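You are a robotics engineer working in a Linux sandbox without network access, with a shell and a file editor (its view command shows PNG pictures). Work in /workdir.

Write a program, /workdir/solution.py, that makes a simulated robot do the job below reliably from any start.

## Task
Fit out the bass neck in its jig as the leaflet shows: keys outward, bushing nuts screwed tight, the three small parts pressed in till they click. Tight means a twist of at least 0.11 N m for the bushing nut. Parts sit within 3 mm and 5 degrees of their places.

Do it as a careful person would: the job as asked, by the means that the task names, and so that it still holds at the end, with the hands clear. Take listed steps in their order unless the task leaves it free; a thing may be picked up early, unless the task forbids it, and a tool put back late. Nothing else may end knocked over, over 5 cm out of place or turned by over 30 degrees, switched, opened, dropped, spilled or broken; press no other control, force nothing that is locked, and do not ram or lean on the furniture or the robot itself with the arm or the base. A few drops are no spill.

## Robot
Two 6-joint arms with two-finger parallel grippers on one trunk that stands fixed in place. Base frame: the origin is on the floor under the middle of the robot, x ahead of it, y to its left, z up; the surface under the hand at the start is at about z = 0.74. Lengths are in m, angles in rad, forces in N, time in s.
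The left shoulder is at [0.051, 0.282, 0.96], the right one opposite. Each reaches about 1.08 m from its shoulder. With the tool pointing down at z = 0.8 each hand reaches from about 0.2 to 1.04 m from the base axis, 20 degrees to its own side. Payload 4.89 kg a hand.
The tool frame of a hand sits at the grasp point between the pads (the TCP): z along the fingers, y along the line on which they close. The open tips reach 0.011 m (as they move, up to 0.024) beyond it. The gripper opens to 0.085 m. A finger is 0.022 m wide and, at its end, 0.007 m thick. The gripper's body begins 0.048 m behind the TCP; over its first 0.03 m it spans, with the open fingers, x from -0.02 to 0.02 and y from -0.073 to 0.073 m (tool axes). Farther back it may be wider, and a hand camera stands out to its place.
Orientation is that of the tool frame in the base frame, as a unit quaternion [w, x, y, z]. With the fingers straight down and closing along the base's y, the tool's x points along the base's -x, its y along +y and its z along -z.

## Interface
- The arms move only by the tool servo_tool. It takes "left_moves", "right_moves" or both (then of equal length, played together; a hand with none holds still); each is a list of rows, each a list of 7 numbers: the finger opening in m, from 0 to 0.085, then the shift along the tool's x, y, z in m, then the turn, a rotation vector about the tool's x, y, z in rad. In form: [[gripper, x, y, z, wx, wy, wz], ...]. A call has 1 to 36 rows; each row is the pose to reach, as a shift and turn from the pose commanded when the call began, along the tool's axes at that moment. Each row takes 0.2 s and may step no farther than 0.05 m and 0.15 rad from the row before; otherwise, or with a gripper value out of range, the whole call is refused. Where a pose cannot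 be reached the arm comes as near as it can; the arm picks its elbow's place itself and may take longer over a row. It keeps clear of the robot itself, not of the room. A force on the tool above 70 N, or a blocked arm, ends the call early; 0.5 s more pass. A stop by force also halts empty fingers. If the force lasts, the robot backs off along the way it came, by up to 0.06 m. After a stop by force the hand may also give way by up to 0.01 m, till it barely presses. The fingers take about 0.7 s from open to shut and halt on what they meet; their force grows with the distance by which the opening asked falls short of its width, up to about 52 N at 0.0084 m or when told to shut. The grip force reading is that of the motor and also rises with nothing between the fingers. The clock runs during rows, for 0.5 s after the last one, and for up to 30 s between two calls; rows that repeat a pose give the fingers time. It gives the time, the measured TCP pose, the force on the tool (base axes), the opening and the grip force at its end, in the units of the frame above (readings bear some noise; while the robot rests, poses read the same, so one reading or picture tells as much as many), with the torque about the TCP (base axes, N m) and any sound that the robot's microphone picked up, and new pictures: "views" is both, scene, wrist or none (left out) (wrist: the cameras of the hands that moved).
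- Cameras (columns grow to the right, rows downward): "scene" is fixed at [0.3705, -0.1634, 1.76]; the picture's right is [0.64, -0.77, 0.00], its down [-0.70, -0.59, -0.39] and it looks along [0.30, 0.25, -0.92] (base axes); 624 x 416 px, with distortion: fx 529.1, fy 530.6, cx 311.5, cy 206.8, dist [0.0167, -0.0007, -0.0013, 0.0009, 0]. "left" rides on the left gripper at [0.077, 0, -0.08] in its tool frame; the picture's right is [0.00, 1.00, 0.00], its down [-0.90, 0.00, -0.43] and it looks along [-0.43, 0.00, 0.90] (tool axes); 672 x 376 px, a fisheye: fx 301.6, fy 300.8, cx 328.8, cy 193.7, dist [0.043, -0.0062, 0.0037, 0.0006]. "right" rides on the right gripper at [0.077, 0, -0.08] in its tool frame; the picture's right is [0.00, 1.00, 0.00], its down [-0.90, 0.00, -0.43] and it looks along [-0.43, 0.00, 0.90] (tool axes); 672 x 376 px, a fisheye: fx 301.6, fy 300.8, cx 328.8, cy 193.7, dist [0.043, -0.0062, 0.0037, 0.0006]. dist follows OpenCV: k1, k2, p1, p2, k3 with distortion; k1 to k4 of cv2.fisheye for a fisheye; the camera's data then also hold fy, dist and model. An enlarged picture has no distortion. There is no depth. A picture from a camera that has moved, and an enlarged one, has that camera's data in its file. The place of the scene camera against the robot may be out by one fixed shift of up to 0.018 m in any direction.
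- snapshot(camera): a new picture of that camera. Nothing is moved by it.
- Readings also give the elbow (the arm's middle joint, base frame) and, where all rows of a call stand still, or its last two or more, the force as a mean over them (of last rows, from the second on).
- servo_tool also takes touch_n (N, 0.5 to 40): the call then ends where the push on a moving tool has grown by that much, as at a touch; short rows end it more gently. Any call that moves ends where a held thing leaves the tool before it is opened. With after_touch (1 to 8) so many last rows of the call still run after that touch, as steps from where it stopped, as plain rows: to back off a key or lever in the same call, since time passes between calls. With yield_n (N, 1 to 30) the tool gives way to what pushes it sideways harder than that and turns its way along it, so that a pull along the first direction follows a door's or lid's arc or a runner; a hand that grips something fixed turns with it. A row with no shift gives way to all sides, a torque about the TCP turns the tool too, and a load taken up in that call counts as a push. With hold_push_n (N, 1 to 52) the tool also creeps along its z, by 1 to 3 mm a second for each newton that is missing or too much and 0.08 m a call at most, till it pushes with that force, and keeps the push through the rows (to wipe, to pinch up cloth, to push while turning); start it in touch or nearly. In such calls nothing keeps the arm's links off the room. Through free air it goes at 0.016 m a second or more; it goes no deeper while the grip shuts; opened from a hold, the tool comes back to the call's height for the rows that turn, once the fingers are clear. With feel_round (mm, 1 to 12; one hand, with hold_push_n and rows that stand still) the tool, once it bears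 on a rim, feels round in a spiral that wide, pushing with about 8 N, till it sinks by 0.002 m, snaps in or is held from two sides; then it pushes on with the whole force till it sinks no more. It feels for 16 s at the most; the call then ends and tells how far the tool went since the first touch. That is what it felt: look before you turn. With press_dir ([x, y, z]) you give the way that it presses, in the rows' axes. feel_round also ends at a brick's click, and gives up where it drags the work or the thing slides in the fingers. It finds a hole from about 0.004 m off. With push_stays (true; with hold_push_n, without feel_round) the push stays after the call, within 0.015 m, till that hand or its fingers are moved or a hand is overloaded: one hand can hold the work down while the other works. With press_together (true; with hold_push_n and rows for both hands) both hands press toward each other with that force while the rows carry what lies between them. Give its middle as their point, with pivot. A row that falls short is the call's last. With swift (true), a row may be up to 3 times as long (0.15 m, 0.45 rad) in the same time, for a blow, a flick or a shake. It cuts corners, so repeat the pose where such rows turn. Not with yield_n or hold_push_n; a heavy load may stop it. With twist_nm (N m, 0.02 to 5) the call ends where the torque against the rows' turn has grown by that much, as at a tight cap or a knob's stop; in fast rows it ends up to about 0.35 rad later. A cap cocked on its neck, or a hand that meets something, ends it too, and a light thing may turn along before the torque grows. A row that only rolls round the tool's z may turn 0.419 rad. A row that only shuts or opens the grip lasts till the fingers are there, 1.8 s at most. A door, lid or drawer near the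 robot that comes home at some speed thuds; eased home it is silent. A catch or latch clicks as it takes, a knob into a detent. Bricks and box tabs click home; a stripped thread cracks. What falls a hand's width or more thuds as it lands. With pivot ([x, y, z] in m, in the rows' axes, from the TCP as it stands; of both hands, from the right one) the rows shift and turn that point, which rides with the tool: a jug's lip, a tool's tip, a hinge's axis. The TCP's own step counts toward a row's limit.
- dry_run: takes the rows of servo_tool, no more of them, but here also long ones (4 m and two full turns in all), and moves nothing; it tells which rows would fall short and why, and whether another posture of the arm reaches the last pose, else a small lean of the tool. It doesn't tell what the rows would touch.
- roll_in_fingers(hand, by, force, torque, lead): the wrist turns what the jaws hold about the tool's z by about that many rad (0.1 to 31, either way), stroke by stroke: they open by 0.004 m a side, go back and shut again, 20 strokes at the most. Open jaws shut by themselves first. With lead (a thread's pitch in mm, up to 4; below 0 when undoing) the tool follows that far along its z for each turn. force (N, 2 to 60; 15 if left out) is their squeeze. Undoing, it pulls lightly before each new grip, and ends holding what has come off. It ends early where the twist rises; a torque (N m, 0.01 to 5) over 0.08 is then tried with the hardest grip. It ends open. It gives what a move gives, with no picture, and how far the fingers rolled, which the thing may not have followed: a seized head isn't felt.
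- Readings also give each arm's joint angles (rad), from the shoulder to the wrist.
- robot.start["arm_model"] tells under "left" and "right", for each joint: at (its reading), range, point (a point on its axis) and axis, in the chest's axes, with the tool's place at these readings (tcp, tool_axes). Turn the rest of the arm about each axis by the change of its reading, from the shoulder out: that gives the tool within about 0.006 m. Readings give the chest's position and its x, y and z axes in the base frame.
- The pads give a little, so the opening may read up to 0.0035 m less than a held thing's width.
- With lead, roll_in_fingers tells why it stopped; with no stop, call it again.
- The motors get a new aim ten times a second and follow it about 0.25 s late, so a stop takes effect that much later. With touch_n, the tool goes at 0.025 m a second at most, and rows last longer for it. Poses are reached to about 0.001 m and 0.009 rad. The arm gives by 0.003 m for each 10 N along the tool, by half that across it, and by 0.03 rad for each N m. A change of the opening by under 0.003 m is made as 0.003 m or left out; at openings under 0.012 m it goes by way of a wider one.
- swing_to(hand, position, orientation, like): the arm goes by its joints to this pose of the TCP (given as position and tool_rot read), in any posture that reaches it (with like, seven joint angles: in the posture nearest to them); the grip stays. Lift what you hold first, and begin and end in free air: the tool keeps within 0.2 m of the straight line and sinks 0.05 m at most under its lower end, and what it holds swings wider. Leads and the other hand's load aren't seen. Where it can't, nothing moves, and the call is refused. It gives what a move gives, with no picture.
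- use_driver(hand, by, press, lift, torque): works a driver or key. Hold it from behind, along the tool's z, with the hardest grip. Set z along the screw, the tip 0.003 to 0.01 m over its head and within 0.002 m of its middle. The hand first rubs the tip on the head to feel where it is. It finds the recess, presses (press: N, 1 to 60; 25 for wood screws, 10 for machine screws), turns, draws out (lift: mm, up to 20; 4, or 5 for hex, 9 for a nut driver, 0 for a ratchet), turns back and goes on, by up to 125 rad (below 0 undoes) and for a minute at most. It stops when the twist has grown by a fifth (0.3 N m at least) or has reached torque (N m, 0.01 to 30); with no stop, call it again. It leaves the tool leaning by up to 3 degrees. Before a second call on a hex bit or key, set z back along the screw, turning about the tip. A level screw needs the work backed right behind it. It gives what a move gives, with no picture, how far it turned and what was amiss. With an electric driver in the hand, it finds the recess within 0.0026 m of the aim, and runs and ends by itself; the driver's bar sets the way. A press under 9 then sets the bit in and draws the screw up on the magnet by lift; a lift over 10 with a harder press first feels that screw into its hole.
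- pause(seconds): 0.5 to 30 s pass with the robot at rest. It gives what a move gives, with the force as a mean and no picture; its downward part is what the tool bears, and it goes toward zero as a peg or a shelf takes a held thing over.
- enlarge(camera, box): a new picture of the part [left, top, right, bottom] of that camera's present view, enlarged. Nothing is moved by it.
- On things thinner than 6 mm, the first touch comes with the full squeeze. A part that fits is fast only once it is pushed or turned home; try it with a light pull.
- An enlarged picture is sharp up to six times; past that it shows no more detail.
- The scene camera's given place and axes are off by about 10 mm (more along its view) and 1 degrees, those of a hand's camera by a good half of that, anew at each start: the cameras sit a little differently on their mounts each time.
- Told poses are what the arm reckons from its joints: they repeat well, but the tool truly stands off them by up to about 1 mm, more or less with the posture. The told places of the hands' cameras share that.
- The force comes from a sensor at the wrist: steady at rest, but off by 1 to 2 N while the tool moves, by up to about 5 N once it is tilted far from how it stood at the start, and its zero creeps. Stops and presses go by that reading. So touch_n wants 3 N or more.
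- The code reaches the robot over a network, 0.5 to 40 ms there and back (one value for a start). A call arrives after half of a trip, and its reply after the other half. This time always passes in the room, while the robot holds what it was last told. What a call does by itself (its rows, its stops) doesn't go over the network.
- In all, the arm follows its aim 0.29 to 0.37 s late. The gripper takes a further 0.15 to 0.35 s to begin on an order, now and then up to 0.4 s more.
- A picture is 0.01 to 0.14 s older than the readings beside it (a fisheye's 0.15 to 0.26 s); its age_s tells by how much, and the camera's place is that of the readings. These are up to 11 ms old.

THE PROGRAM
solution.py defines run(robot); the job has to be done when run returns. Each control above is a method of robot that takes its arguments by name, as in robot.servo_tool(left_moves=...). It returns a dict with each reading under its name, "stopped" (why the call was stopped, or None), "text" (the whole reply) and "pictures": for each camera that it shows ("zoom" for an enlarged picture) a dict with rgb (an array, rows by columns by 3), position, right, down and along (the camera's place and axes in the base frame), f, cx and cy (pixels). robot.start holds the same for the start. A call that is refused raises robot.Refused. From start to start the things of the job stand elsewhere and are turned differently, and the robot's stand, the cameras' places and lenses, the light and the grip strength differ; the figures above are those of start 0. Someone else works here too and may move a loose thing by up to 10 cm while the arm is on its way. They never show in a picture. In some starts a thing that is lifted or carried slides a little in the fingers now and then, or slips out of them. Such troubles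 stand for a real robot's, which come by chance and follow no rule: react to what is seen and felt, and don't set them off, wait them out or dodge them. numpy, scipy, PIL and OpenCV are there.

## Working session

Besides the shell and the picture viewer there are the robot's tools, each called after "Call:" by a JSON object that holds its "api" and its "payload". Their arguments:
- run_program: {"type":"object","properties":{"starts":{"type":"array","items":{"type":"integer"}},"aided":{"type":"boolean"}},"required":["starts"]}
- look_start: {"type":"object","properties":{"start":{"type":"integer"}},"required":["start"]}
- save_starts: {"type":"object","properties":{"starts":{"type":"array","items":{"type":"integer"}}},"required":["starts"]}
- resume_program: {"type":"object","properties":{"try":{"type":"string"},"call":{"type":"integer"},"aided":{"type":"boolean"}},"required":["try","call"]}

Start 0 reads:
time_s: 0.0
left_position: [0.6354, 0.2473, 1.0811]
left_tool_rot: [0.0, 0.001, 1.0, 0.0]
left_contact_force: [0.0, 0.0, 0.0]
left_wrist_torque: [0.0, 0.0, 0.0]
left_grip_width: 0.085
left_grip_force: 0.1
left_joint angles: [0.066, 0.23, 0.0, 1.471, 1.7, 1.571, 0.066]
left_elbow: [0.156, 0.4071, 1.3739]
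right_position: [0.5308, -0.1806, 1.0576]
right_tool_rot: [0.001, 0.001, 1.0, 0.0]
right_contact_force: [0.0, 0.0, 0.0]
right_wrist_torque: [0.0, 0.0, 0.0]
right_grip_width: 0.085
right_grip_force: 0.0
right_joint angles: [0.215, 0.065, 0.0, 1.723, 1.791, 1.571, 0.215]
right_elbow: [0.0848, -0.4068, 1.384]
chest position: [0.0001, 0.0001, 0.9602]
chest axes: [[1.0, -0.0004, 0.0], [0.0004, 1.0, 0.0], [0.0, 0.0, 1.0]]
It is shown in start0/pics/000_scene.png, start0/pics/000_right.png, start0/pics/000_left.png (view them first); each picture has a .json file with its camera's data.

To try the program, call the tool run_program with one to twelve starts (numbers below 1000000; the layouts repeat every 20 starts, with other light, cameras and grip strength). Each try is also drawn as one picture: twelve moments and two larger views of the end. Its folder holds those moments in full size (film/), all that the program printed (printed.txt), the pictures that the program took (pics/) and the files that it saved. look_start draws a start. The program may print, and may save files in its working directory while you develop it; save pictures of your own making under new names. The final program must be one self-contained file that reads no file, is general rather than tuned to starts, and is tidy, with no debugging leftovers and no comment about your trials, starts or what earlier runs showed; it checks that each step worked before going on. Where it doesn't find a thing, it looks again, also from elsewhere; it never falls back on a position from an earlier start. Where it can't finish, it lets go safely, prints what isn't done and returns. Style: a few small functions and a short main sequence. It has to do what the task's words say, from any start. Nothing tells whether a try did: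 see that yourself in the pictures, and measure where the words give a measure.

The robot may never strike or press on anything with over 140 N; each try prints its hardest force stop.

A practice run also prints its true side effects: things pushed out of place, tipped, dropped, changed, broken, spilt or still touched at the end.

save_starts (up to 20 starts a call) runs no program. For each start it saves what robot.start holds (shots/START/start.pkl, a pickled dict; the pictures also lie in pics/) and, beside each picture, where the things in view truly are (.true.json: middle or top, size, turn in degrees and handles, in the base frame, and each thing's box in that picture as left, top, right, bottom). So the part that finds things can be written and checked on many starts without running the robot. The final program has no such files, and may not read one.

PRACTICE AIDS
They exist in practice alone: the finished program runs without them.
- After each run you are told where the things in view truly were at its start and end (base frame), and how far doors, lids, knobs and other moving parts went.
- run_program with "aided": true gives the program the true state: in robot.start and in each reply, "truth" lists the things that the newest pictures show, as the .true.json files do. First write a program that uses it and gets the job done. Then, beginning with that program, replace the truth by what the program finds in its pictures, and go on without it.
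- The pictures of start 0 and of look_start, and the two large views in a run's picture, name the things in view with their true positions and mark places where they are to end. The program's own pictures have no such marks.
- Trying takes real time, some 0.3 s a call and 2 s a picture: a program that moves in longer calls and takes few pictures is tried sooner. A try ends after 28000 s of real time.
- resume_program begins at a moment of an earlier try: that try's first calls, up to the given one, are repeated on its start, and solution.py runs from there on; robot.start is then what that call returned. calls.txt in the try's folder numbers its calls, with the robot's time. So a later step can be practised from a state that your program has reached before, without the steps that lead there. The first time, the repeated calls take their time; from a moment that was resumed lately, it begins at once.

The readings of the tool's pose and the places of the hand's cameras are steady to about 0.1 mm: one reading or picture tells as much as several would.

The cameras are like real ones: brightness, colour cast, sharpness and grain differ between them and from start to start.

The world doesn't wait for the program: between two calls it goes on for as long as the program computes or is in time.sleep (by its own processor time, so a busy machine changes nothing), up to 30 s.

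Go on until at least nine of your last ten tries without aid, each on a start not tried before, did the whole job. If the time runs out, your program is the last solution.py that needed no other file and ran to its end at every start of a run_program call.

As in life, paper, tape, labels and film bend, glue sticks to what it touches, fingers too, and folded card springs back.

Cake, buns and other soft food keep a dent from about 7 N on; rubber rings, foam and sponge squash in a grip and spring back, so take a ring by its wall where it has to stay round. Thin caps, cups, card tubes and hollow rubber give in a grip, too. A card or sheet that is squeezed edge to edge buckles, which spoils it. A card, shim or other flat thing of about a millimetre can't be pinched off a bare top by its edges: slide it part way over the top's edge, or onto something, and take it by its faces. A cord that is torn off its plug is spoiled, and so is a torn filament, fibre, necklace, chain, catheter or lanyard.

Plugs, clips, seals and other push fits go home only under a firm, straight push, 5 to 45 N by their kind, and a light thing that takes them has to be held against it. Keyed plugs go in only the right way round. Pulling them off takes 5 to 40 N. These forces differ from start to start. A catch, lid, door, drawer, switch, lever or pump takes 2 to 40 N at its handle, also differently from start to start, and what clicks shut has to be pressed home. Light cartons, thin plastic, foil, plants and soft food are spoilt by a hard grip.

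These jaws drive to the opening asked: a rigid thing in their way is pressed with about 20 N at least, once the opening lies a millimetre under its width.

```bash
cd /workdir; ls -laR . | head -50; cat start0/pics/*.json; nproc; free -g; python3 -c "import cv2, scipy, numpy; print(cv2.__version__, scipy.__version__, numpy.__version__)"
```

```text
.:
total 16
drwxr-xr-x  4 agent agent 4096 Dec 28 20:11 .
drwxr-xr-x 22 root  root  4096 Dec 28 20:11 ..
drwxr-xr-x  2 agent agent 4096 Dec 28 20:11 pics
drwxr-xr-x  3 agent agent 4096 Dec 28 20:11 start0

./pics:
total 8
drwxr-xr-x 2 agent agent 4096 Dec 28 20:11 .
drwxr-xr-x 4 agent agent 4096 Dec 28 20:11 ..

./start0:
total 12
drwxr-xr-x 3 agent agent 4096 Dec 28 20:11 .
drwxr-xr-x 4 agent agent 4096 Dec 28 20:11 ..
drwxr-xr-x 2 agent agent 4096 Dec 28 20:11 pics

./start0/pics:
total 1172
drwxr-xr-x 2 agent agent   4096 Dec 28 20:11 .
drwxr-xr-x 3 agent agent   4096 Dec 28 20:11 ..
-rw-r--r-- 1 agent agent    270 Jan  1  1970 000_left.json
-rw-r--r-- 1 agent agent 377199 Jan  1  1970 000_left.png
-rw-r--r-- 1 agent agent    272 Jan  1  1970 000_right.json
-rw-r--r-- 1 agent agent 347910 Jan  1  1970 000_right.png
-rw-r--r-- 1 agent agent    276 Jan  1  1970 000_scene.json
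-rw-r--r-- 1 agent agent 449132 Jan  1  1970 000_scene.png
{"position": [0.56, 0.2462, 1.1609], "right": [0.0037, 1.0, -0.0002], "down": [0.9027, -0.0033, 0.4304], "along": [0.4304, -0.0018, -0.9027], "f": 301.6, "cx": 328.8, "cy": 193.7, "fy": 300.8, "dist": [0.043, -0.0062, 0.0037, 0.0006], "model": "fisheye", "age_s": 0.238}{"position": [0.4522, -0.1808, 1.1362], "right": [0.0036, 1.0, 0.0011], "down": [0.9017, -0.0038, 0.4323], "along": [0.4323, -0.0007, -0.9017], "f": 301.6, "cx": 328.8, "cy": 193.7, "fy": 300.8, "dist": [0.043, -0.0062, 0.0037, 0.0006], "model": "fisheye", "age_s": 0.194}{"position": [0.3705, -0.1634, 1.76], "right": [0.6424, -0.7664, 0.0], "down": [-0.7045, -0.5905, -0.3938], "along": [0.3018, 0.2529, -0.9192], "f": 529.1, "cx": 311.5, "cy": 206.8, "fy": 530.6, "dist": [0.0167, -0.0007, -0.0013, 0.0009, 0], "model": "radial", "age_s": 0.099}2
               total        used        free      shared  buff/cache   available
Mem:               3           0           3           0           0           3
Swap:              0           0           0
4.12.0 1.16.1 2.3.5
```

View /workdir/start0/pics/000_scene.png

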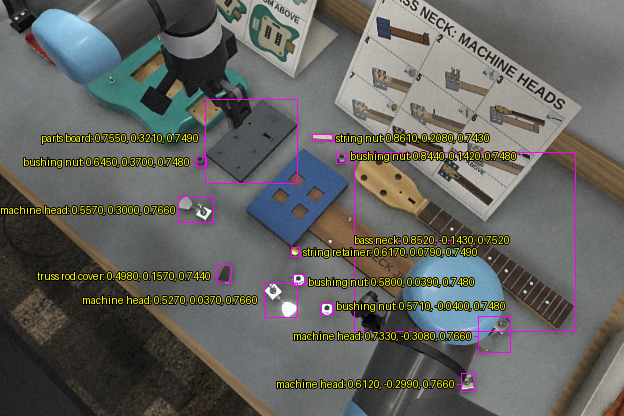

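View /workdir/start0/pics/000_right.png

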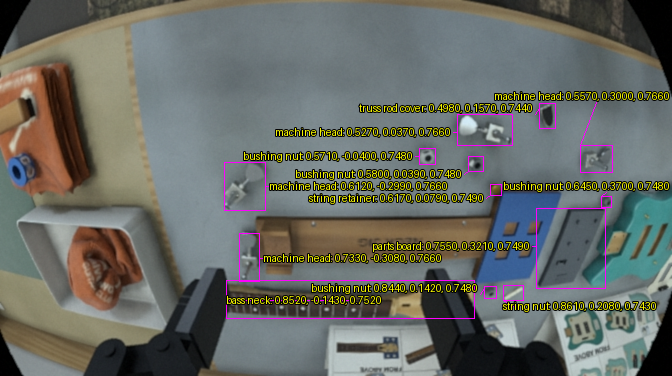

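View /workdir/start0/pics/000_left.png

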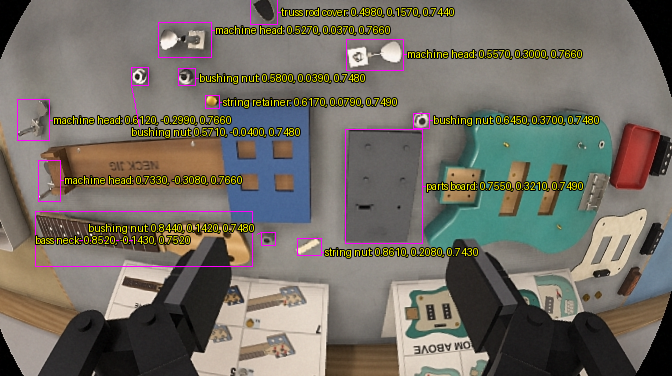

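Call:
{"api": "save_starts", "payload": {"starts": [0,1,2,3,4,5,6,7,8,9,10,11,12,13,14,15,16,17,18,19]}}

```text
shots/0: start.pkl, pics/000_scene.true.json, pics/000_right.true.json, pics/000_left.true.json
shots/1: start.pkl, pics/000_scene.true.json, pics/000_right.true.json, pics/000_left.true.json
shots/2: start.pkl, pics/000_scene.true.json, pics/000_right.true.json, pics/000_left.true.json
shots/3: start.pkl, pics/000_scene.true.json, pics/000_right.true.json, pics/000_left.true.json
shots/4: start.pkl, pics/000_scene.true.json, pics/000_right.true.json, pics/000_left.true.json
shots/5: start.pkl, pics/000_scene.true.json, pics/000_right.true.json, pics/000_left.true.json
shots/6: start.pkl, pics/000_scene.true.json, pics/000_right.true.json, pics/000_left.true.json
shots/7: start.pkl, pics/000_scene.true.json, pics/000_right.true.json, pics/000_left.true.json
shots/8: start.pkl, pics/000_scene.true.json, pics/000_right.true.json, pics/000_left.true.json
shots/9: start.pkl, pics/000_scene.true.json, pics/000_right.true.json, pics/000_left.true.json
shots/10: start.pkl, pics/000_scene.true.json, pics/000_right.true.json, pics/000_left.true.json
shots/11: start.pkl, pics/000_scene.true.json, pics/000_right.true.json, pics/000_left.true.json
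shots/12: start.pkl, pics/000_scene.true.json, pics/000_right.true.json, pics/000_left.true.json
shots/13: start.pkl, pics/000_scene.true.json, pics/000_right.true.json, pics/000_left.true.json
shots/14: start.pkl, pics/000_scene.true.json, pics/000_right.true.json, pics/000_left.true.json
shots/15: start.pkl, pics/000_scene.true.json, pics/000_right.true.json, pics/000_left.true.json
shots/16: start.pkl, pics/000_scene.true.json, pics/000_right.true.json, pics/000_left.true.json
shots/17: start.pkl, pics/000_scene.true.json, pics/000_right.true.json, pics/000_left.true.json
shots/18: start.pkl, pics/000_scene.true.json, pics/000_right.true.json, pics/000_left.true.json
shots/19: start.pkl, pics/000_scene.true.json, pics/000_right.true.json, pics/000_left.true.json
```

```bash
cd /workdir; cat > solution.py <<'EOF'
import numpy as np, pickle
from PIL import Image
def run(robot):
    s = robot.start
    for k,v in s.items():
        if k!='pictures': print(k, v)
    print({k:{a:b for a,b in v.items() if a!='rgb'} for k,v in s['pictures'].items()})
    for i,box in enumerate([[330,0,590,225],[335,0,465,110],[420,30,560,150],[335,70,465,180],[420,110,560,225],[240,140,420,300],[350,150,580,340],[200,0,340,90]]):
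        r = robot.enlarge(camera='scene', box=box)
        print(r['text'])
        z = r['pictures']['zoom']
        print({a:b for a,b in z.items() if a!='rgb'}, z['rgb'].shape)
EOF
```

```text
(no output)
```

Call:
{"api": "run_program", "payload": {"starts": [0], "aided": true}}

```text
start 0: the program ran to its end; ended at 0 s after 8 calls; force stops 0; side effects: none; picture: runs/002_start0/film.png
truly, at the start (base frame, m): bass neck middle [0.852, -0.143, 0.752], turned -92.0 degrees; machine head middle [0.557, 0.3, 0.766], turned 11.0 degrees; machine head middle [0.527, 0.037, 0.766], turned 172.0 degrees; machine head middle [0.733, -0.308, 0.766], turned 85.0 degrees; machine head middle [0.612, -0.299, 0.766], turned 46.0 degrees; bushing nut middle [0.58, 0.039, 0.748], turned -167.0 degrees; bushing nut middle [0.645, 0.37, 0.748], turned -40.0 degrees; bushing nut middle [0.844, 0.142, 0.748], turned -134.0 degrees; bushing nut middle [0.571, -0.04, 0.748], turned -160.0 degrees; string nut middle [0.861, 0.208, 0.743], turned -142.0 degrees; truss rod cover middle [0.498, 0.157, 0.744], turned -152.0 degrees; string retainer middle [0.617, 0.079, 0.749], turned -111.0 degrees; parts board middle [0.755, 0.321, 0.749], turned -90.0 degrees
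truly, at the end (base frame, m): bass neck middle [0.852, -0.143, 0.752], turned -92.0 degrees; machine head middle [0.557, 0.3, 0.766], turned 11.0 degrees; machine head middle [0.527, 0.037, 0.766], turned 172.0 degrees; machine head middle [0.733, -0.308, 0.766], turned 85.0 degrees; machine head middle [0.612, -0.299, 0.766], turned 46.0 degrees; bushing nut middle [0.58, 0.039, 0.748], turned -167.0 degrees; bushing nut middle [0.645, 0.37, 0.748], turned -40.0 degrees; bushing nut middle [0.844, 0.142, 0.748], turned -134.0 degrees; bushing nut middle [0.571, -0.04, 0.748], turned -160.0 degrees; string nut middle [0.861, 0.208, 0.743], turned -142.0 degrees; truss rod cover middle [0.498, 0.157, 0.744], turned -152.0 degrees; string retainer middle [0.617, 0.079, 0.749], turned -111.0 degrees; parts board middle [0.755, 0.321, 0.749], turned -90.0 degrees
'cy': 193.7, 'fy': 300.8, 'dist': array([ 0.043 , -0.0062,  0.0037,  0.0006]), 'model': 'fisheye', 'age_s': 0.238}}
1.85 times; it has an f, cx and cy of its own
{'position': array([ 0.3705, -0.1634,  1.76  ]), 'right': array([ 0.6424, -0.7664,  0.    ]), 'down': array([-0.7045, -0.5905, -0.3938]), 'along': array([ 0.3018,  0.2529, -0.9192]), 'f': 979.1, 'cx': 39.9, 'cy': 379.9, 'age_s': 0.073} (414, 624, 3)
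3.79 times; it has an f, cx and cy of its own
{'position': array([ 0.3705, -0.1634,  1.76  ]), 'right': array([ 0.6424, -0.7664,  0.    ]), 'down': array([-0.7045, -0.5905, -0.3938]), 'along': array([ 0.3018,  0.2529, -0.9192]), 'f': 2004.4, 'cx': -22.1, 'cy': 777.9, 'age_s': 0.083} (414, 624, 3)
3.47 times; it has an f, cx and cy of its own
{'position': array([ 0.3705, -0.1634,  1.76  ]), 'right': array([ 0.6424, -0.7664,  0.    ]), 'down': array([-0.7045, -0.5905, -0.3938]), 'along': array([ 0.3018,  0.2529, -0.9192]), 'f': 1835.4, 'cx': -304.1, 'cy': 608.7, 'age_s': 0.103} (414, 624, 3)
3.78 times; it has an f, cx and cy of its own
{'position': array([ 0.3705, -0.1634,  1.76  ]), 'right': array([ 0.6424, -0.7664,  0.    ]), 'down': array([-0.7045, -0.5905, -0.3938]), 'along': array([ 0.3018,  0.2529, -0.9192]), 'f': 2000.0, 'cx': -21.8, 'cy': 514.5, 'age_s': 0.046} (414, 624, 3)
3.62 times; it has an f, cx and cy of its own
{'position': array([ 0.3705, -0.1634,  1.76  ]), 'right': array([ 0.6424, -0.7664,  0.    ]), 'down': array([-0.7045, -0.5905, -0.3938]), 'along': array([ 0.3018,  0.2529, -0.9192]), 'f': 1912.8, 'cx': -330.7, 'cy': 348.0, 'age_s': 0.056} (414, 624, 3)
2.59 times; it has an f, cx and cy of its own
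{'position': array([ 0.3705, -0.1634,  1.76  ]), 'right': array([ 0.6424, -0.7664,  0.    ]), 'down': array([-0.7045, -0.5905, -0.3938]), 'along': array([ 0.3018,  0.2529, -0.9192]), 'f': 1372.3, 'cx': 264.1, 'cy': 172.6, 'age_s': 0.066} (414, 624, 3)
2.19 times; it has an f, cx and cy of its own
{'position': array([ 0.3705, -0.1634,  1.76  ]), 'right': array([ 0.6424, -0.7664,  0.    ]), 'down': array([-0.7045, -0.5905, -0.3938]), 'along': array([ 0.3018,  0.2529, -0.9192]), 'f': 1156.5, 'cx': -22.0, 'cy': 123.6, 'age_s': 0.076} (414, 624, 3)
4.46 times; it has an f, cx and cy of its own
{'position': array([ 0.3705, -0.1634,  1.76  ]), 'right': array([ 0.6424, -0.7664,  0.    ]), 'down': array([-0.7045, -0.5905, -0.3938]), 'along': array([ 0.3018,  0.2529, -0.9192]), 'f': 2362.3, 'cx': 497.0, 'cy': 924.7, 'age_s': 0.096} (414, 624, 3)
```

```bash
cd /workdir; ls -R runs | head -60; cat runs/002_start0/printed.txt | head -c 9000; cat runs/002_start0/calls.txt; cat shots/0/pics/000_scene.true.json
```

```text
runs:
002_start0

runs/002_start0:
calls.txt
film
film.png
pics
printed.txt
solution.py

runs/002_start0/film:
00_0s.png
01_0s.png
02_0s.png
03_0s.png
04_0s.png
05_0s.png
06_0s.png
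07_0s.png
08_0s.png
09_0s.png
10_0s.png
11_0s.png

runs/002_start0/pics:
000_left.json
000_left.png
000_right.json
000_right.png
000_scene.json
000_scene.png
001_zoom.json
001_zoom.png
002_zoom.json
002_zoom.png
003_zoom.json
003_zoom.png
004_zoom.json
004_zoom.png
005_zoom.json
005_zoom.png
006_zoom.json
006_zoom.png
007_zoom.json
007_zoom.png
008_zoom.json
008_zoom.png
stopped None
text time_s: 0.0
left_position: [0.6354, 0.2473, 1.0811]
left_tool_rot: [0.0, 0.001, 1.0, 0.0]
left_contact_force: [0.0, 0.0, 0.0]
left_wrist_torque: [0.0, 0.0, 0.0]
left_grip_width: 0.085
left_grip_force: 0.1
left_joint angles: [0.066, 0.23, 0.0, 1.471, 1.7, 1.571, 0.066]
left_elbow: [0.156, 0.4071, 1.3739]
right_position: [0.5308, -0.1806, 1.0576]
right_tool_rot: [0.001, 0.001, 1.0, 0.0]
right_contact_force: [0.0, 0.0, 0.0]
right_wrist_torque: [0.0, 0.0, 0.0]
right_grip_width: 0.085
right_grip_force: 0.0
right_joint angles: [0.215, 0.065, 0.0, 1.723, 1.791, 1.571, 0.215]
right_elbow: [0.0848, -0.4068, 1.384]
chest position: [0.0001, 0.0001, 0.9602]
chest axes: [[1.0, -0.0004, 0.0], [0.0004, 1.0, 0.0], [0.0, 0.0, 1.0]]
time_s 0.0
left_position [0.6354, 0.2473, 1.0811]
left_tool_rot [0.0, 0.001, 1.0, 0.0]
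left_contact_force [0.0, 0.0, 0.0]
left_wrist_torque [0.0, 0.0, 0.0]
left_grip_width 0.085
left_grip_force 0.1
left_joint angles [0.066, 0.23, 0.0, 1.471, 1.7, 1.571, 0.066]
left_elbow [0.156, 0.4071, 1.3739]
right_position [0.5308, -0.1806, 1.0576]
right_tool_rot [0.001, 0.001, 1.0, 0.0]
right_contact_force [0.0, 0.0, 0.0]
right_wrist_torque [0.0, 0.0, 0.0]
right_grip_width 0.085
right_grip_force 0.0
right_joint angles [0.215, 0.065, 0.0, 1.723, 1.791, 1.571, 0.215]
right_elbow [0.0848, -0.4068, 1.384]
chest position [0.0001, 0.0001, 0.9602]
chest axes [[1.0, -0.0004, 0.0], [0.0004, 1.0, 0.0], [0.0, 0.0, 1.0]]
truth [{'name': 'bass neck', 'centre': [0.852, -0.143, 0.752], 'size': [0.504, 0.081, 0.025], 'yaw': -92.0, 'tilt': 0, 'foot_top_z': [0.74, 0.765]}, {'name': 'machine head', 'centre': [0.557, 0.3, 0.766], 'size': [0.03, 0.072, 0.053], 'yaw': 11.0, 'tilt': 0, 'foot_top_z': [0.74, 0.793]}, {'name': 'machine head', 'centre': [0.527, 0.037, 0.766], 'size': [0.03, 0.072, 0.053], 'yaw': 172.0, 'tilt': 0, 'foot_top_z': [0.74, 0.793]}, {'name': 'machine head', 'centre': [0.733, -0.308, 0.766], 'size': [0.03, 0.072, 0.053], 'yaw': 85.0, 'tilt': 0, 'foot_top_z': [0.74, 0.793]}, {'name': 'machine head', 'centre': [0.612, -0.299, 0.766], 'size': [0.03, 0.072, 0.053], 'yaw': 46.0, 'tilt': 0, 'foot_top_z': [0.74, 0.793]}, {'name': 'bushing nut', 'centre': [0.58, 0.039, 0.748], 'size': [0.022, 0.022, 0.016], 'yaw': -167.0, 'tilt': 0, 'foot_top_z': [0.74, 0.755]}, {'name': 'bushing nut', 'centre': [0.645, 0.37, 0.748], 'size': [0.022, 0.022, 0.016], 'yaw': -40.0, 'tilt': 0, 'foot_top_z': [0.74, 0.755]}, {'name': 'bushing nut', 'centre': [0.844, 0.142, 0.748], 'size': [0.022, 0.022, 0.016], 'yaw': -134.0, 'tilt': 0, 'foot_top_z': [0.74, 0.755]}, {'name': 'bushing nut', 'centre': [0.571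, -0.04, 0.748], 'size': [0.022, 0.022, 0.016], 'yaw': -160.0, 'tilt': 0, 'foot_top_z': [0.74, 0.755]}, {'name': 'string nut', 'centre': [0.861, 0.208, 0.743], 'size': [0.006, 0.043, 0.011], 'yaw': -142.0, 'tilt': 90, 'foot_top_z': [0.74, 0.746]}, {'name': 'truss rod cover', 'centre': [0.498, 0.157, 0.744], 'size': [0.034, 0.022, 0.008], 'yaw': -152.0, 'tilt': 0, 'foot_top_z': [0.74, 0.748]}, {'name': 'string retainer', 'centre': [0.617, 0.079, 0.749], 'size': [0.016, 0.016, 0.019], 'yaw': -111.0, 'tilt': 0, 'foot_top_z': [0.74, 0.759]}, {'name': 'parts board', 'centre': [0.755, 0.321, 0.749], 'size': [0.104, 0.184, 0.019], 'yaw': -90.0, 'tilt': 0, 'foot_top_z': [0.74, 0.759]}]
arm_model {'left': {'at': [0.0665, 0.22951, 0.0, 1.47096, 1.70082, 1.57062, 0.0658], 'range': [[-2.96706, 2.96706], [-1.65806, 1.95477], [0.0, 0.0], [0.03491, 2.86234], [-1.15192, 4.76475], [-2.96706, 2.96706], [-3.05433, 3.05433]], 'point': [[0.06, 0.42, 0.0], [0.0508, 0.2823, 0.0], [0.0508, 0.2823, 0.0], [0.156, 0.4066, 0.4138], [0.5439, 0.3808, 0.3631], [0.5355, 0.254, 0.3631], [0.6353, 0.2474, 0.2632]], 'axis': [[0.0, 0.0, -1.0], [0.0664, 0.9978, 0.0], [0.0, 0.0, 0.0], [0.0664, 0.9978, 0.0], [-0.0664, -0.9978, 0.0], [0.9978, -0.0664, 0.0003], [-0.0003, 0.0002, 1.0]], 'slides': [False, False, False, False, False, False, False], 'tcp': [0.6353, 0.2474, 0.1211], 'tool_axes': [[-1.0, 0.0008, -0.0003], [0.0008, 1.0, -0.0002], [0.0003, -0.0002, -1.0]]}, 'right': {'at': [0.21398, 0.06528, 0.0, 1.72316, 1.79071, 1.57045, 0.21468], 'range': [[-2.96706, 2.96706], [-1.65806, 1.95477], [0.0, 0.0], [0.03491, 2.86234], [-1.15192, 4.76475], [-2.96706, 2.96706], [-3.05433, 3.05433]], 'point': [[0.06, -0.42, 0.0], [0.0307, -0.2852, 0.0], [0.0307, -0.2852, 0.0], [0.0856, -0.4073, 0.4241], [0.4596, -0.326, 0.3394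], [0.4326, -0.2019, 0.3394], [0.5306, -0.1805, 0.2397]], 'axis': [[0.0, 0.0, 1.0], [-0.2124, 0.9772, 0.0], [0.0, 0.0, 0.0], [-0.2124, 0.9772, 0.0], [0.2124, -0.9772, 0.0], [-0.9772, -0.2124, -0.0022], [0.0021, 0.0009, -1.0]], 'slides': [False, False, False, False, False, False, False], 'tcp': [0.5309, -0.1804, 0.0976], 'tool_axes': [[-1.0, 0.0006, -0.0021], [0.0006, 1.0, 0.0009], [0.0021, 0.0009, -1.0]]}}
{'scene': {'position': array([ 0.3705, -0.1634,  1.76  ]), 'right': array([ 0.6424, -0.7664,  0.    ]), 'down': array([-0.7045, -0.5905, -0.3938]), 'along': array([ 0.3018,  0.2529, -0.9192]), 'f': 529.1, 'cx': 311.5, 'cy': 206.8, 'fy': 530.6, 'dist': array([ 0.0167, -0.0007, -0.0013,  0.0009,  0.    ]), 'model': 'radial', 'age_s': 0.099}, 'right': {'position': array([ 0.4522, -0.1808,  1.1362]), 'right': array([0.0036, 1.    , 0.0011]), 'down': array([ 0.9017, -0.0038,  0.4323]), 'along': array([ 4.323e-01, -7.000e-04, -9.017e-01]), 'f': 301.6, 'cx': 328.8, 'cy': 193.7, 'fy': 300.8, 'dist': array([ 0.043 , -0.0062,  0.0037,  0.0006]), 'model': 'fisheye', 'age_s': 0.194}, 'left': {'position': array([0.56  , 0.2462, 1.1609]), 'right': array([ 3.7e-03,  1.0e+00, -2.0e-04]), 'down': array([ 0.9027, -0.0033,  0.4304]), 'along': array([ 0.4304, -0.0018, -0.9027]), 'f': 301.6, 'cx': 328.8, 'cy': 193.7, 'fy': 300.8, 'dist': array([ 0.043 , -0.0062,  0.0037,  0.0006]), 'model': 'fisheye', 'age_s': 0.238}}
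1.85 times; it has an f, cx and cy of its own
{'position': array([ 0.3705, -0.1634,  1.76  ]), 'right': array([ 0.6424, -0.7664,  0.    ]), 'down': array([-0.7045, -0.5905, -0.3938]), 'along': array([ 0.3018,  0.2529, -0.9192]), 'f': 979.1, 'cx': 39.9, 'cy': 379.9, 'age_s': 0.073} (414, 624, 3)
3.79 times; it has an f, cx and cy of its own
{'position': array([ 0.3705, -0.1634,  1.76  ]), 'right': array([ 0.6424, -0.7664,  0.    ]), 'down': array([-0.7045, -0.5905, -0.3938]), 'along': array([ 0.3018,  0.2529, -0.9192]), 'f': 2004.4, 'cx': -22.1, 'cy': 777.9, 'age_s': 0.083} (414, 624, 3)
3.47 times; it has an f, cx and cy of its own
{'position': array([ 0.3705, -0.1634,  1.76  ]), 'right': array([ 0.6424, -0.7664,  0.    ]), 'down': array([-0.7045, -0.5905, -0.3938]), 'along': array([ 0.3018,  0.2529, -0.9192]), 'f': 1835.4, 'cx': -304.1, 'cy': 608.7, 'age_s': 0.103} (414, 624, 3)
3.78 times; it has an f, cx and cy of its own
{'position': array([ 0.3705, -0.1634,  1.76  ]), 'right': array([ 0.6424, -0.7664,  0.    ]), 'down': array([-0.7045, -0.5905, -0.3938]), 'along': array([ 0.3018,  0.2529, -0.9192]), 'f': 2000.0, 'cx': -21.8, 'cy': 514.5, 'age_s': 0.046} (414, 624, 3)
3.62 times; it has an f, cx and cy of its own
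{'position': array([ 0.3705, -0.1634,  1.76  ]), 'right': array([ 0.6424, -0.7664,  0.    ]), 'down': array([-0.7045, -0.5905, -0.3938]), 'along': array([ 0.3018,  0.2529, -0.9192]), 'f': 1912.8, 'cx': -330.7, 'cy': 348.0, 'age_s': 0.056} (414, 624, 3)
2.59 times; it has an f, cx and cy of its own
{'position': array([ 0.3705, -0.1634,  1.76  ]), 'right': array([ 0.6424, -0.7664,  0.    ]), 'down': array([-0.7045, -0.5905, -0.3938]), 'along': array([ 0.3018,  0.2529, -0.9192]), 'f': 1372.3, 'cx': 264.1, 'cy': 172.6, 'age_s': 0.066} (414, 624, 3)
2.19 times; it has an f, cx and cy of its own
{'position': array([ 0.3705, -0.1634,  1.76  ]), 'right': array([ 0.6424, -0.7664,  0.    ]), 'down': array([-0.7045, -0.5905, -0.3938]), 'along': array([ 0.3018,  0.2529, -0.9192]), 'f': 1156.5, 'cx': -22.0, 'cy': 123.6, 'age_s': 0.076} (414, 624, 3)
4.46 times; it has an f, cx and cy of its own
{'position': array([ 0.3705, -0.1634,  1.76  ]), 'right': array([ 0.6424, -0.7664,  0.    ]), 'down': array([-0.7045, -0.5905, -0.3938]), 'along': array([ 0.3018,  0.2529, -0.9192]), 'f': 2362.3, 'cx': 497.0, 'cy': 924.7, 'age_s': 0.096} (414, 624, 3)
1 0.0 s enlarge
2 0.1 s enlarge
3 0.1 s enlarge
4 0.1 s enlarge
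5 0.1 s enlarge
6 0.1 s enlarge
7 0.1 s enlarge
8 0.1 s enlarge
{"time_s": 0.0, "things": [{"name": "bass neck", "centre": [0.852, -0.143, 0.752], "size": [0.504, 0.081, 0.025], "yaw": -92.0, "tilt": 0, "foot_top_z": [0.74, 0.765], "box": [354, 152, 575, 331]}, {"name": "machine head", "centre": [0.557, 0.3, 0.766], "size": [0.03, 0.072, 0.053], "yaw": 11.0, "tilt": 0, "foot_top_z": [0.74, 0.793], "box": [178, 196, 213, 222]}, {"name": "machine head", "centre": [0.527, 0.037, 0.766], "size": [0.03, 0.072, 0.053], "yaw": 172.0, "tilt": 0, "foot_top_z": [0.74, 0.793], "box": [264, 283, 297, 317]}, {"name": "machine head", "centre": [0.733, -0.308, 0.766], "size": [0.03, 0.072, 0.053], "yaw": 85.0, "tilt": 0, "foot_top_z": [0.74, 0.793], "box": [478, 316, 510, 352]}, {"name": "machine head", "centre": [0.612, -0.299, 0.766], "size": [0.03, 0.072, 0.053], "yaw": 46.0, "tilt": 0, "foot_top_z": [0.74, 0.793], "box": [461, 373, 475, 391]}, {"name": "bushing nut", "centre": [0.58, 0.039, 0.748], "size": [0.022, 0.022, 0.016], "yaw": -167.0, "tilt": 0, "foot_top_z": [0.74, 0.755], "box": [293, 274, 304, 285]}, {"name": "bushing nut", "centre": [0.645, 0.37, 0.748], "size": [0.022, 0.022, 0.016], "yaw": -40.0, "tilt": 0, "foot_top_z": [0.74, 0.755], "box": [196, 156, 206, 166]}, {"name": "bushing nut", "centre": [0.844, 0.142, 0.748], "size": [0.022, 0.022, 0.016], "yaw": -134.0, "tilt": 0, "foot_top_z": [0.74, 0.755], "box": [336, 153, 346, 163]}, {"name": "bushing nut", "centre": [0.571, -0.04, 0.748], "size": [0.022, 0.022, 0.016], "yaw": -160.0, "tilt": 0, "foot_top_z": [0.74, 0.755], "box": [321, 303, 332, 315]}, {"name": "string nut", "centre": [0.861, 0.208, 0.743], "size": [0.006, 0.043, 0.011], "yaw": -142.0, "tilt": 90, "foot_top_z": [0.74, 0.746], "box": [312, 134, 332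, 141]}, {"name": "truss rod cover", "centre": [0.498, 0.157, 0.744], "size": [0.034, 0.022, 0.008], "yaw": -152.0, "tilt": 0, "foot_top_z": [0.74, 0.748], "box": [217, 265, 231, 283]}, {"name": "string retainer", "centre": [0.617, 0.079, 0.749], "size": [0.016, 0.016, 0.019], "yaw": -111.0, "tilt": 0, "foot_top_z": [0.74, 0.759], "box": [291, 247, 299, 256]}, {"name": "parts board", "centre": [0.755, 0.321, 0.749], "size": [0.104, 0.184, 0.019], "yaw": -90.0, "tilt": 0, "foot_top_z": [0.74, 0.759], "box": [205, 99, 297, 183]}]}
```

View /workdir/runs/002_start0/film.png

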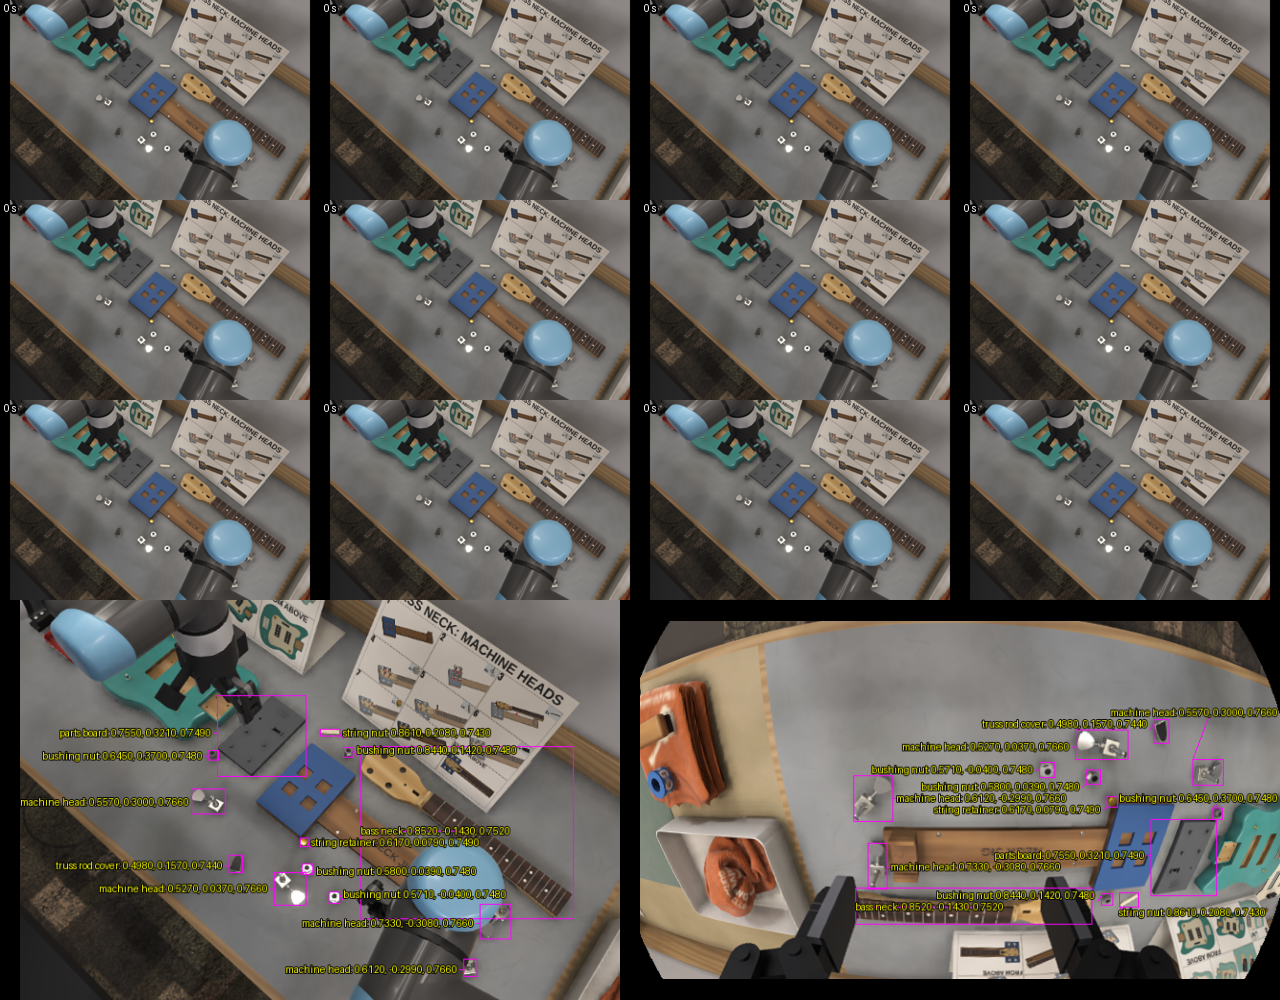

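```bash
cd /workdir; mkdir -p tmp; cat > montage.py <<'EOF'
import sys
from PIL import Image, ImageDraw
def montage(files, out, cols=2, scale=1.0, label=True):
    ims=[Image.open(f).convert('RGB') for f in files]
    w=int(max(i.width for i in ims)*scale); h=int(max(i.height for i in ims)*scale)
    rows=(len(ims)+cols-1)//cols
    M=Image.new('RGB',(w*cols,h*rows))
    for k,i in enumerate(ims):
        i=i.resize((int(i.width*scale),int(i.height*scale)),Image.LANCZOS)
        if label: ImageDraw.Draw(i).text((3,3),'/'.join(files[k].split('/')[-3:]),fill=(255,255,0))
        M.paste(i,((k%cols)*w,(k//cols)*h))
    M.save(out)
if __name__=='__main__':
    montage(sys.argv[4:],sys.argv[1],int(sys.argv[2]),float(sys.argv[3]))
EOF
python3 montage.py tmp/m.png 2 1.2 runs/002_start0/pics/00[2-5]_zoom.png;python3 montage.py tmp/m2.png 2 1.2 runs/002_start0/pics/00[1678]_zoom.png
```

```text
(no output)
```

View /workdir/tmp/m.png

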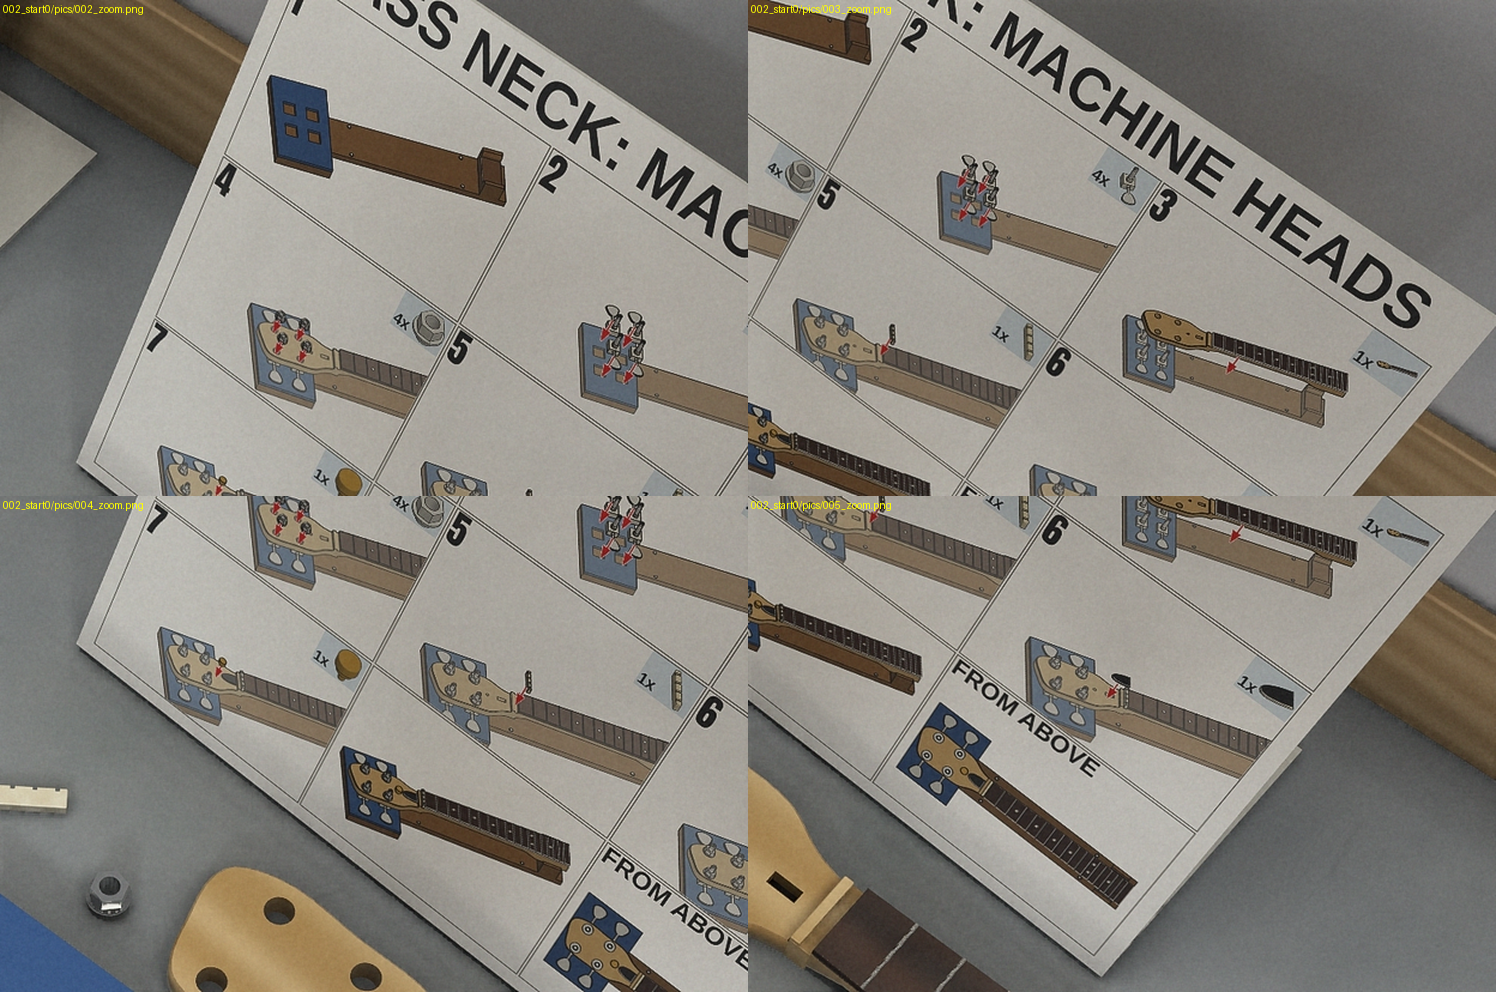

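View /workdir/tmp/m2.png

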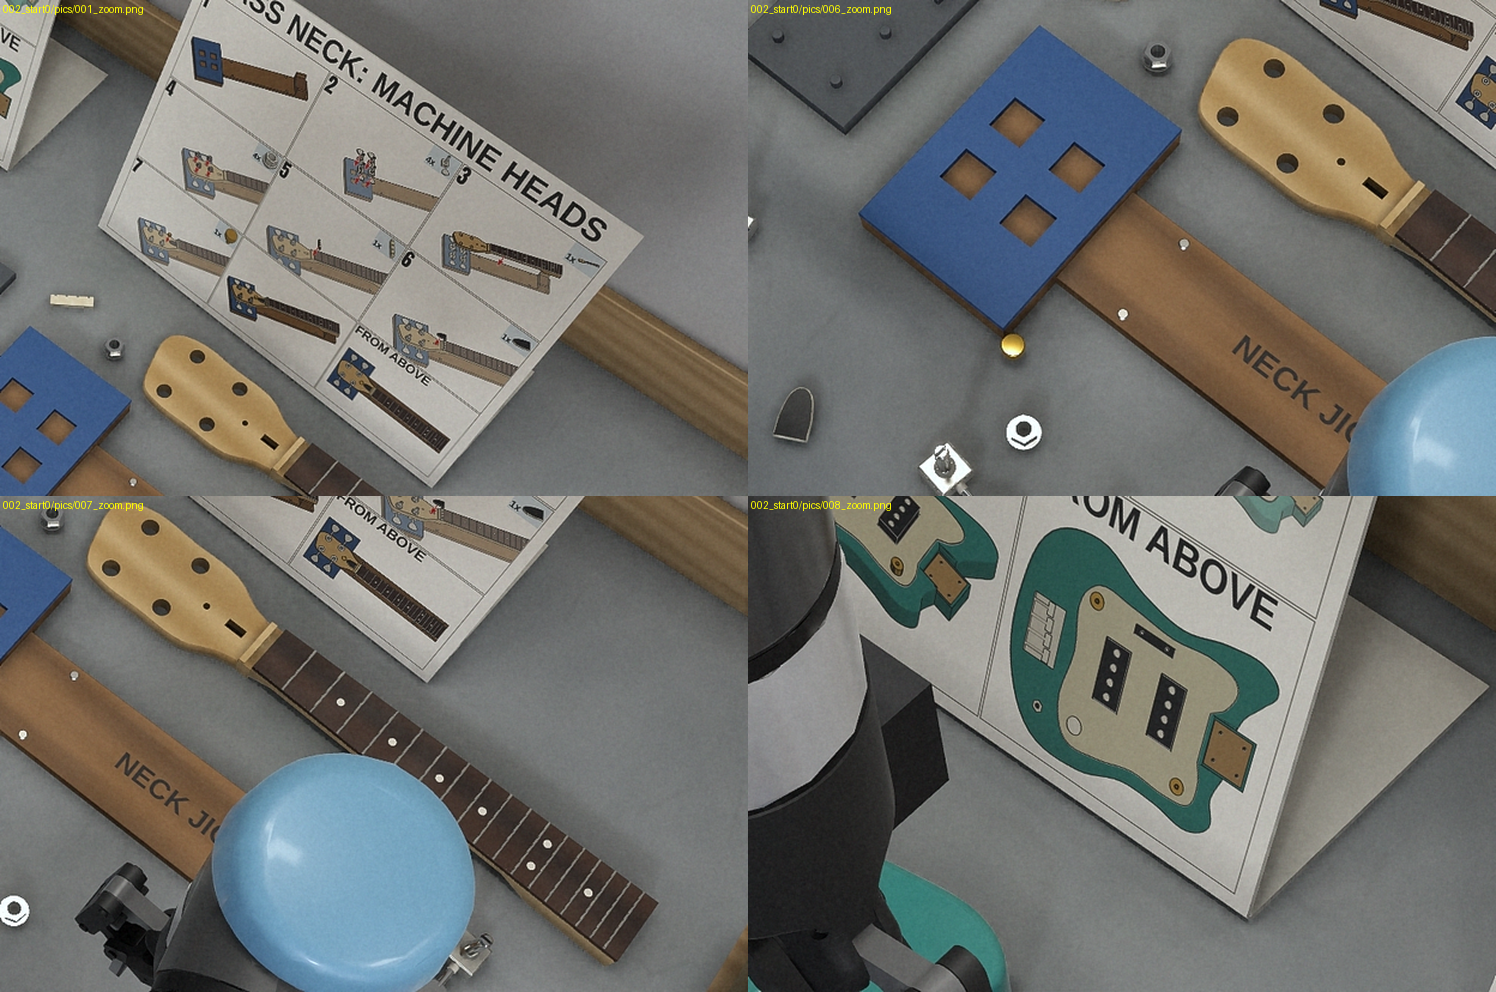

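```bash
cd /workdir; ls shots/1 shots/1/pics; python3 montage.py tmp/m.png 3 1.0 shots/{1,2,3,4,5,6,7,8,9}/pics/000_scene.png; python3 montage.py tmp/m2.png 3 1.0 shots/{10,11,12,13,14,15,16,17,18,19}/pics/000_scene.png
python3 - <<'EOF'
import json,pickle
for s in range(20):
    d=pickle.load(open(f'shots/{s}/start.pkl','rb'))
    seen={}
    for c in ['scene','left','right']:
        for t in json.load(open(f'shots/{s}/pics/000_{c}.true.json'))['things']:
            seen[(t['name'],tuple(t['centre']))]=t
    print('start',s,d['left_position'],d['right_position'],d['pictures']['scene']['position'],d['pictures']['scene']['along'], d['chest position'])
    for k in sorted(seen): t=seen[k]; print('   ',t['name'],t['centre'],t['size'],t['yaw'],t['tilt'],t['foot_top_z'])
EOF
```

```text
shots/1:
pics
start.pkl

shots/1/pics:
000_left.json
000_left.png
000_left.true.json
000_right.json
000_right.png
000_right.true.json
000_scene.json
000_scene.png
000_scene.true.json
start 0 [0.6354, 0.2473, 1.0811] [0.5308, -0.1806, 1.0576] [ 0.3705 -0.1634  1.76  ] [ 0.3018  0.2529 -0.9192] [0.0001, 0.0001, 0.9602]
    bass neck [0.852, -0.143, 0.752] [0.504, 0.081, 0.025] -92.0 0 [0.74, 0.765]
    bushing nut [0.571, -0.04, 0.748] [0.022, 0.022, 0.016] -160.0 0 [0.74, 0.755]
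    bushing nut [0.58, 0.039, 0.748] [0.022, 0.022, 0.016] -167.0 0 [0.74, 0.755]
    bushing nut [0.645, 0.37, 0.748] [0.022, 0.022, 0.016] -40.0 0 [0.74, 0.755]
    bushing nut [0.844, 0.142, 0.748] [0.022, 0.022, 0.016] -134.0 0 [0.74, 0.755]
    machine head [0.527, 0.037, 0.766] [0.03, 0.072, 0.053] 172.0 0 [0.74, 0.793]
    machine head [0.557, 0.3, 0.766] [0.03, 0.072, 0.053] 11.0 0 [0.74, 0.793]
    machine head [0.612, -0.299, 0.766] [0.03, 0.072, 0.053] 46.0 0 [0.74, 0.793]
    machine head [0.733, -0.308, 0.766] [0.03, 0.072, 0.053] 85.0 0 [0.74, 0.793]
    parts board [0.755, 0.321, 0.749] [0.104, 0.184, 0.019] -90.0 0 [0.74, 0.759]
    string nut [0.861, 0.208, 0.743] [0.006, 0.043, 0.011] -142.0 90 [0.74, 0.746]
    string retainer [0.617, 0.079, 0.749] [0.016, 0.016, 0.019] -111.0 0 [0.74, 0.759]
    truss rod cover [0.498, 0.157, 0.744] [0.034, 0.022, 0.008] -152.0 0 [0.74, 0.748]
start 1 [0.5419, 0.1437, 1.0444] [0.5567, -0.2332, 1.0648] [0.2713 0.6706 1.3591] [ 0.3336 -0.7137 -0.616 ] [0.0001, 0.0001, 0.9599]
    bass neck [0.742, -0.241, 0.752] [0.504, 0.081, 0.025] -85.0 0 [0.74, 0.765]
    bushing nut [0.463, 0.306, 0.748] [0.022, 0.022, 0.016] -179.0 0 [0.74, 0.755]
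    bushing nut [0.512, 0.313, 0.748] [0.022, 0.022, 0.016] 36.0 0 [0.74, 0.755]
    bushing nut [0.543, -0.026, 0.748] [0.022, 0.022, 0.016] -145.0 0 [0.74, 0.755]
    bushing nut [0.631, 0.267, 0.76] [0.022, 0.022, 0.016] 134.0 0 [0.752, 0.767]
    machine head [0.374, -0.211, 0.766] [0.03, 0.072, 0.053] 12.0 0 [0.74, 0.793]
    machine head [0.475, -0.116, 0.766] [0.03, 0.072, 0.053] -92.0 0 [0.74, 0.793]
    machine head [0.553, -0.455, 0.766] [0.03, 0.072, 0.053] -148.0 0 [0.74, 0.793]
    machine head [0.763, 0.128, 0.766] [0.03, 0.072, 0.053] 165.0 0 [0.74, 0.793]
    parts board [0.595, 0.245, 0.749] [0.104, 0.184, 0.019] -90.0 0 [0.74, 0.759]
    string nut [0.824, 0.215, 0.743] [0.006, 0.043, 0.011] -65.0 90 [0.74, 0.746]
    string retainer [0.362, 0.329, 0.749] [0.016, 0.016, 0.019] 64.0 0 [0.74, 0.759]
    truss rod cover [0.751, 0.208, 0.744] [0.034, 0.022, 0.008] -14.0 0 [0.74, 0.748]
start 2 [0.5479, 0.1191, 1.0766] [0.6042, -0.4266, 1.0098] [0.0991 0.6034 1.4152] [ 0.4791 -0.6292 -0.612 ] [-0.0001, -0.0001, 0.9598]
    bass neck [0.768, -0.184, 0.752] [0.504, 0.081, 0.025] -89.0 0 [0.74, 0.765]
    bushing nut [0.487, 0.323, 0.748] [0.022, 0.022, 0.016] -175.0 0 [0.74, 0.755]
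    bushing nut [0.505, 0.065, 0.748] [0.022, 0.022, 0.016] 83.0 0 [0.74, 0.755]
    bushing nut [0.669, 0.223, 0.76] [0.022, 0.022, 0.016] 5.0 0 [0.752, 0.767]
    bushing nut [0.712, 0.218, 0.748] [0.022, 0.022, 0.016] -48.0 0 [0.74, 0.755]
    machine head [0.378, -0.184, 0.766] [0.03, 0.072, 0.053] -121.0 0 [0.74, 0.793]
    machine head [0.396, -0.08, 0.766] [0.03, 0.072, 0.053] 56.0 0 [0.74, 0.793]
    machine head [0.489, -0.256, 0.766] [0.03, 0.072, 0.053] 11.0 0 [0.74, 0.793]
    machine head [0.492, -0.073, 0.766] [0.03, 0.072, 0.053] -47.0 0 [0.74, 0.793]Traceback (most recent call last):
  File "<stdin>", line 9, in <module>
KeyError: 'size'
```

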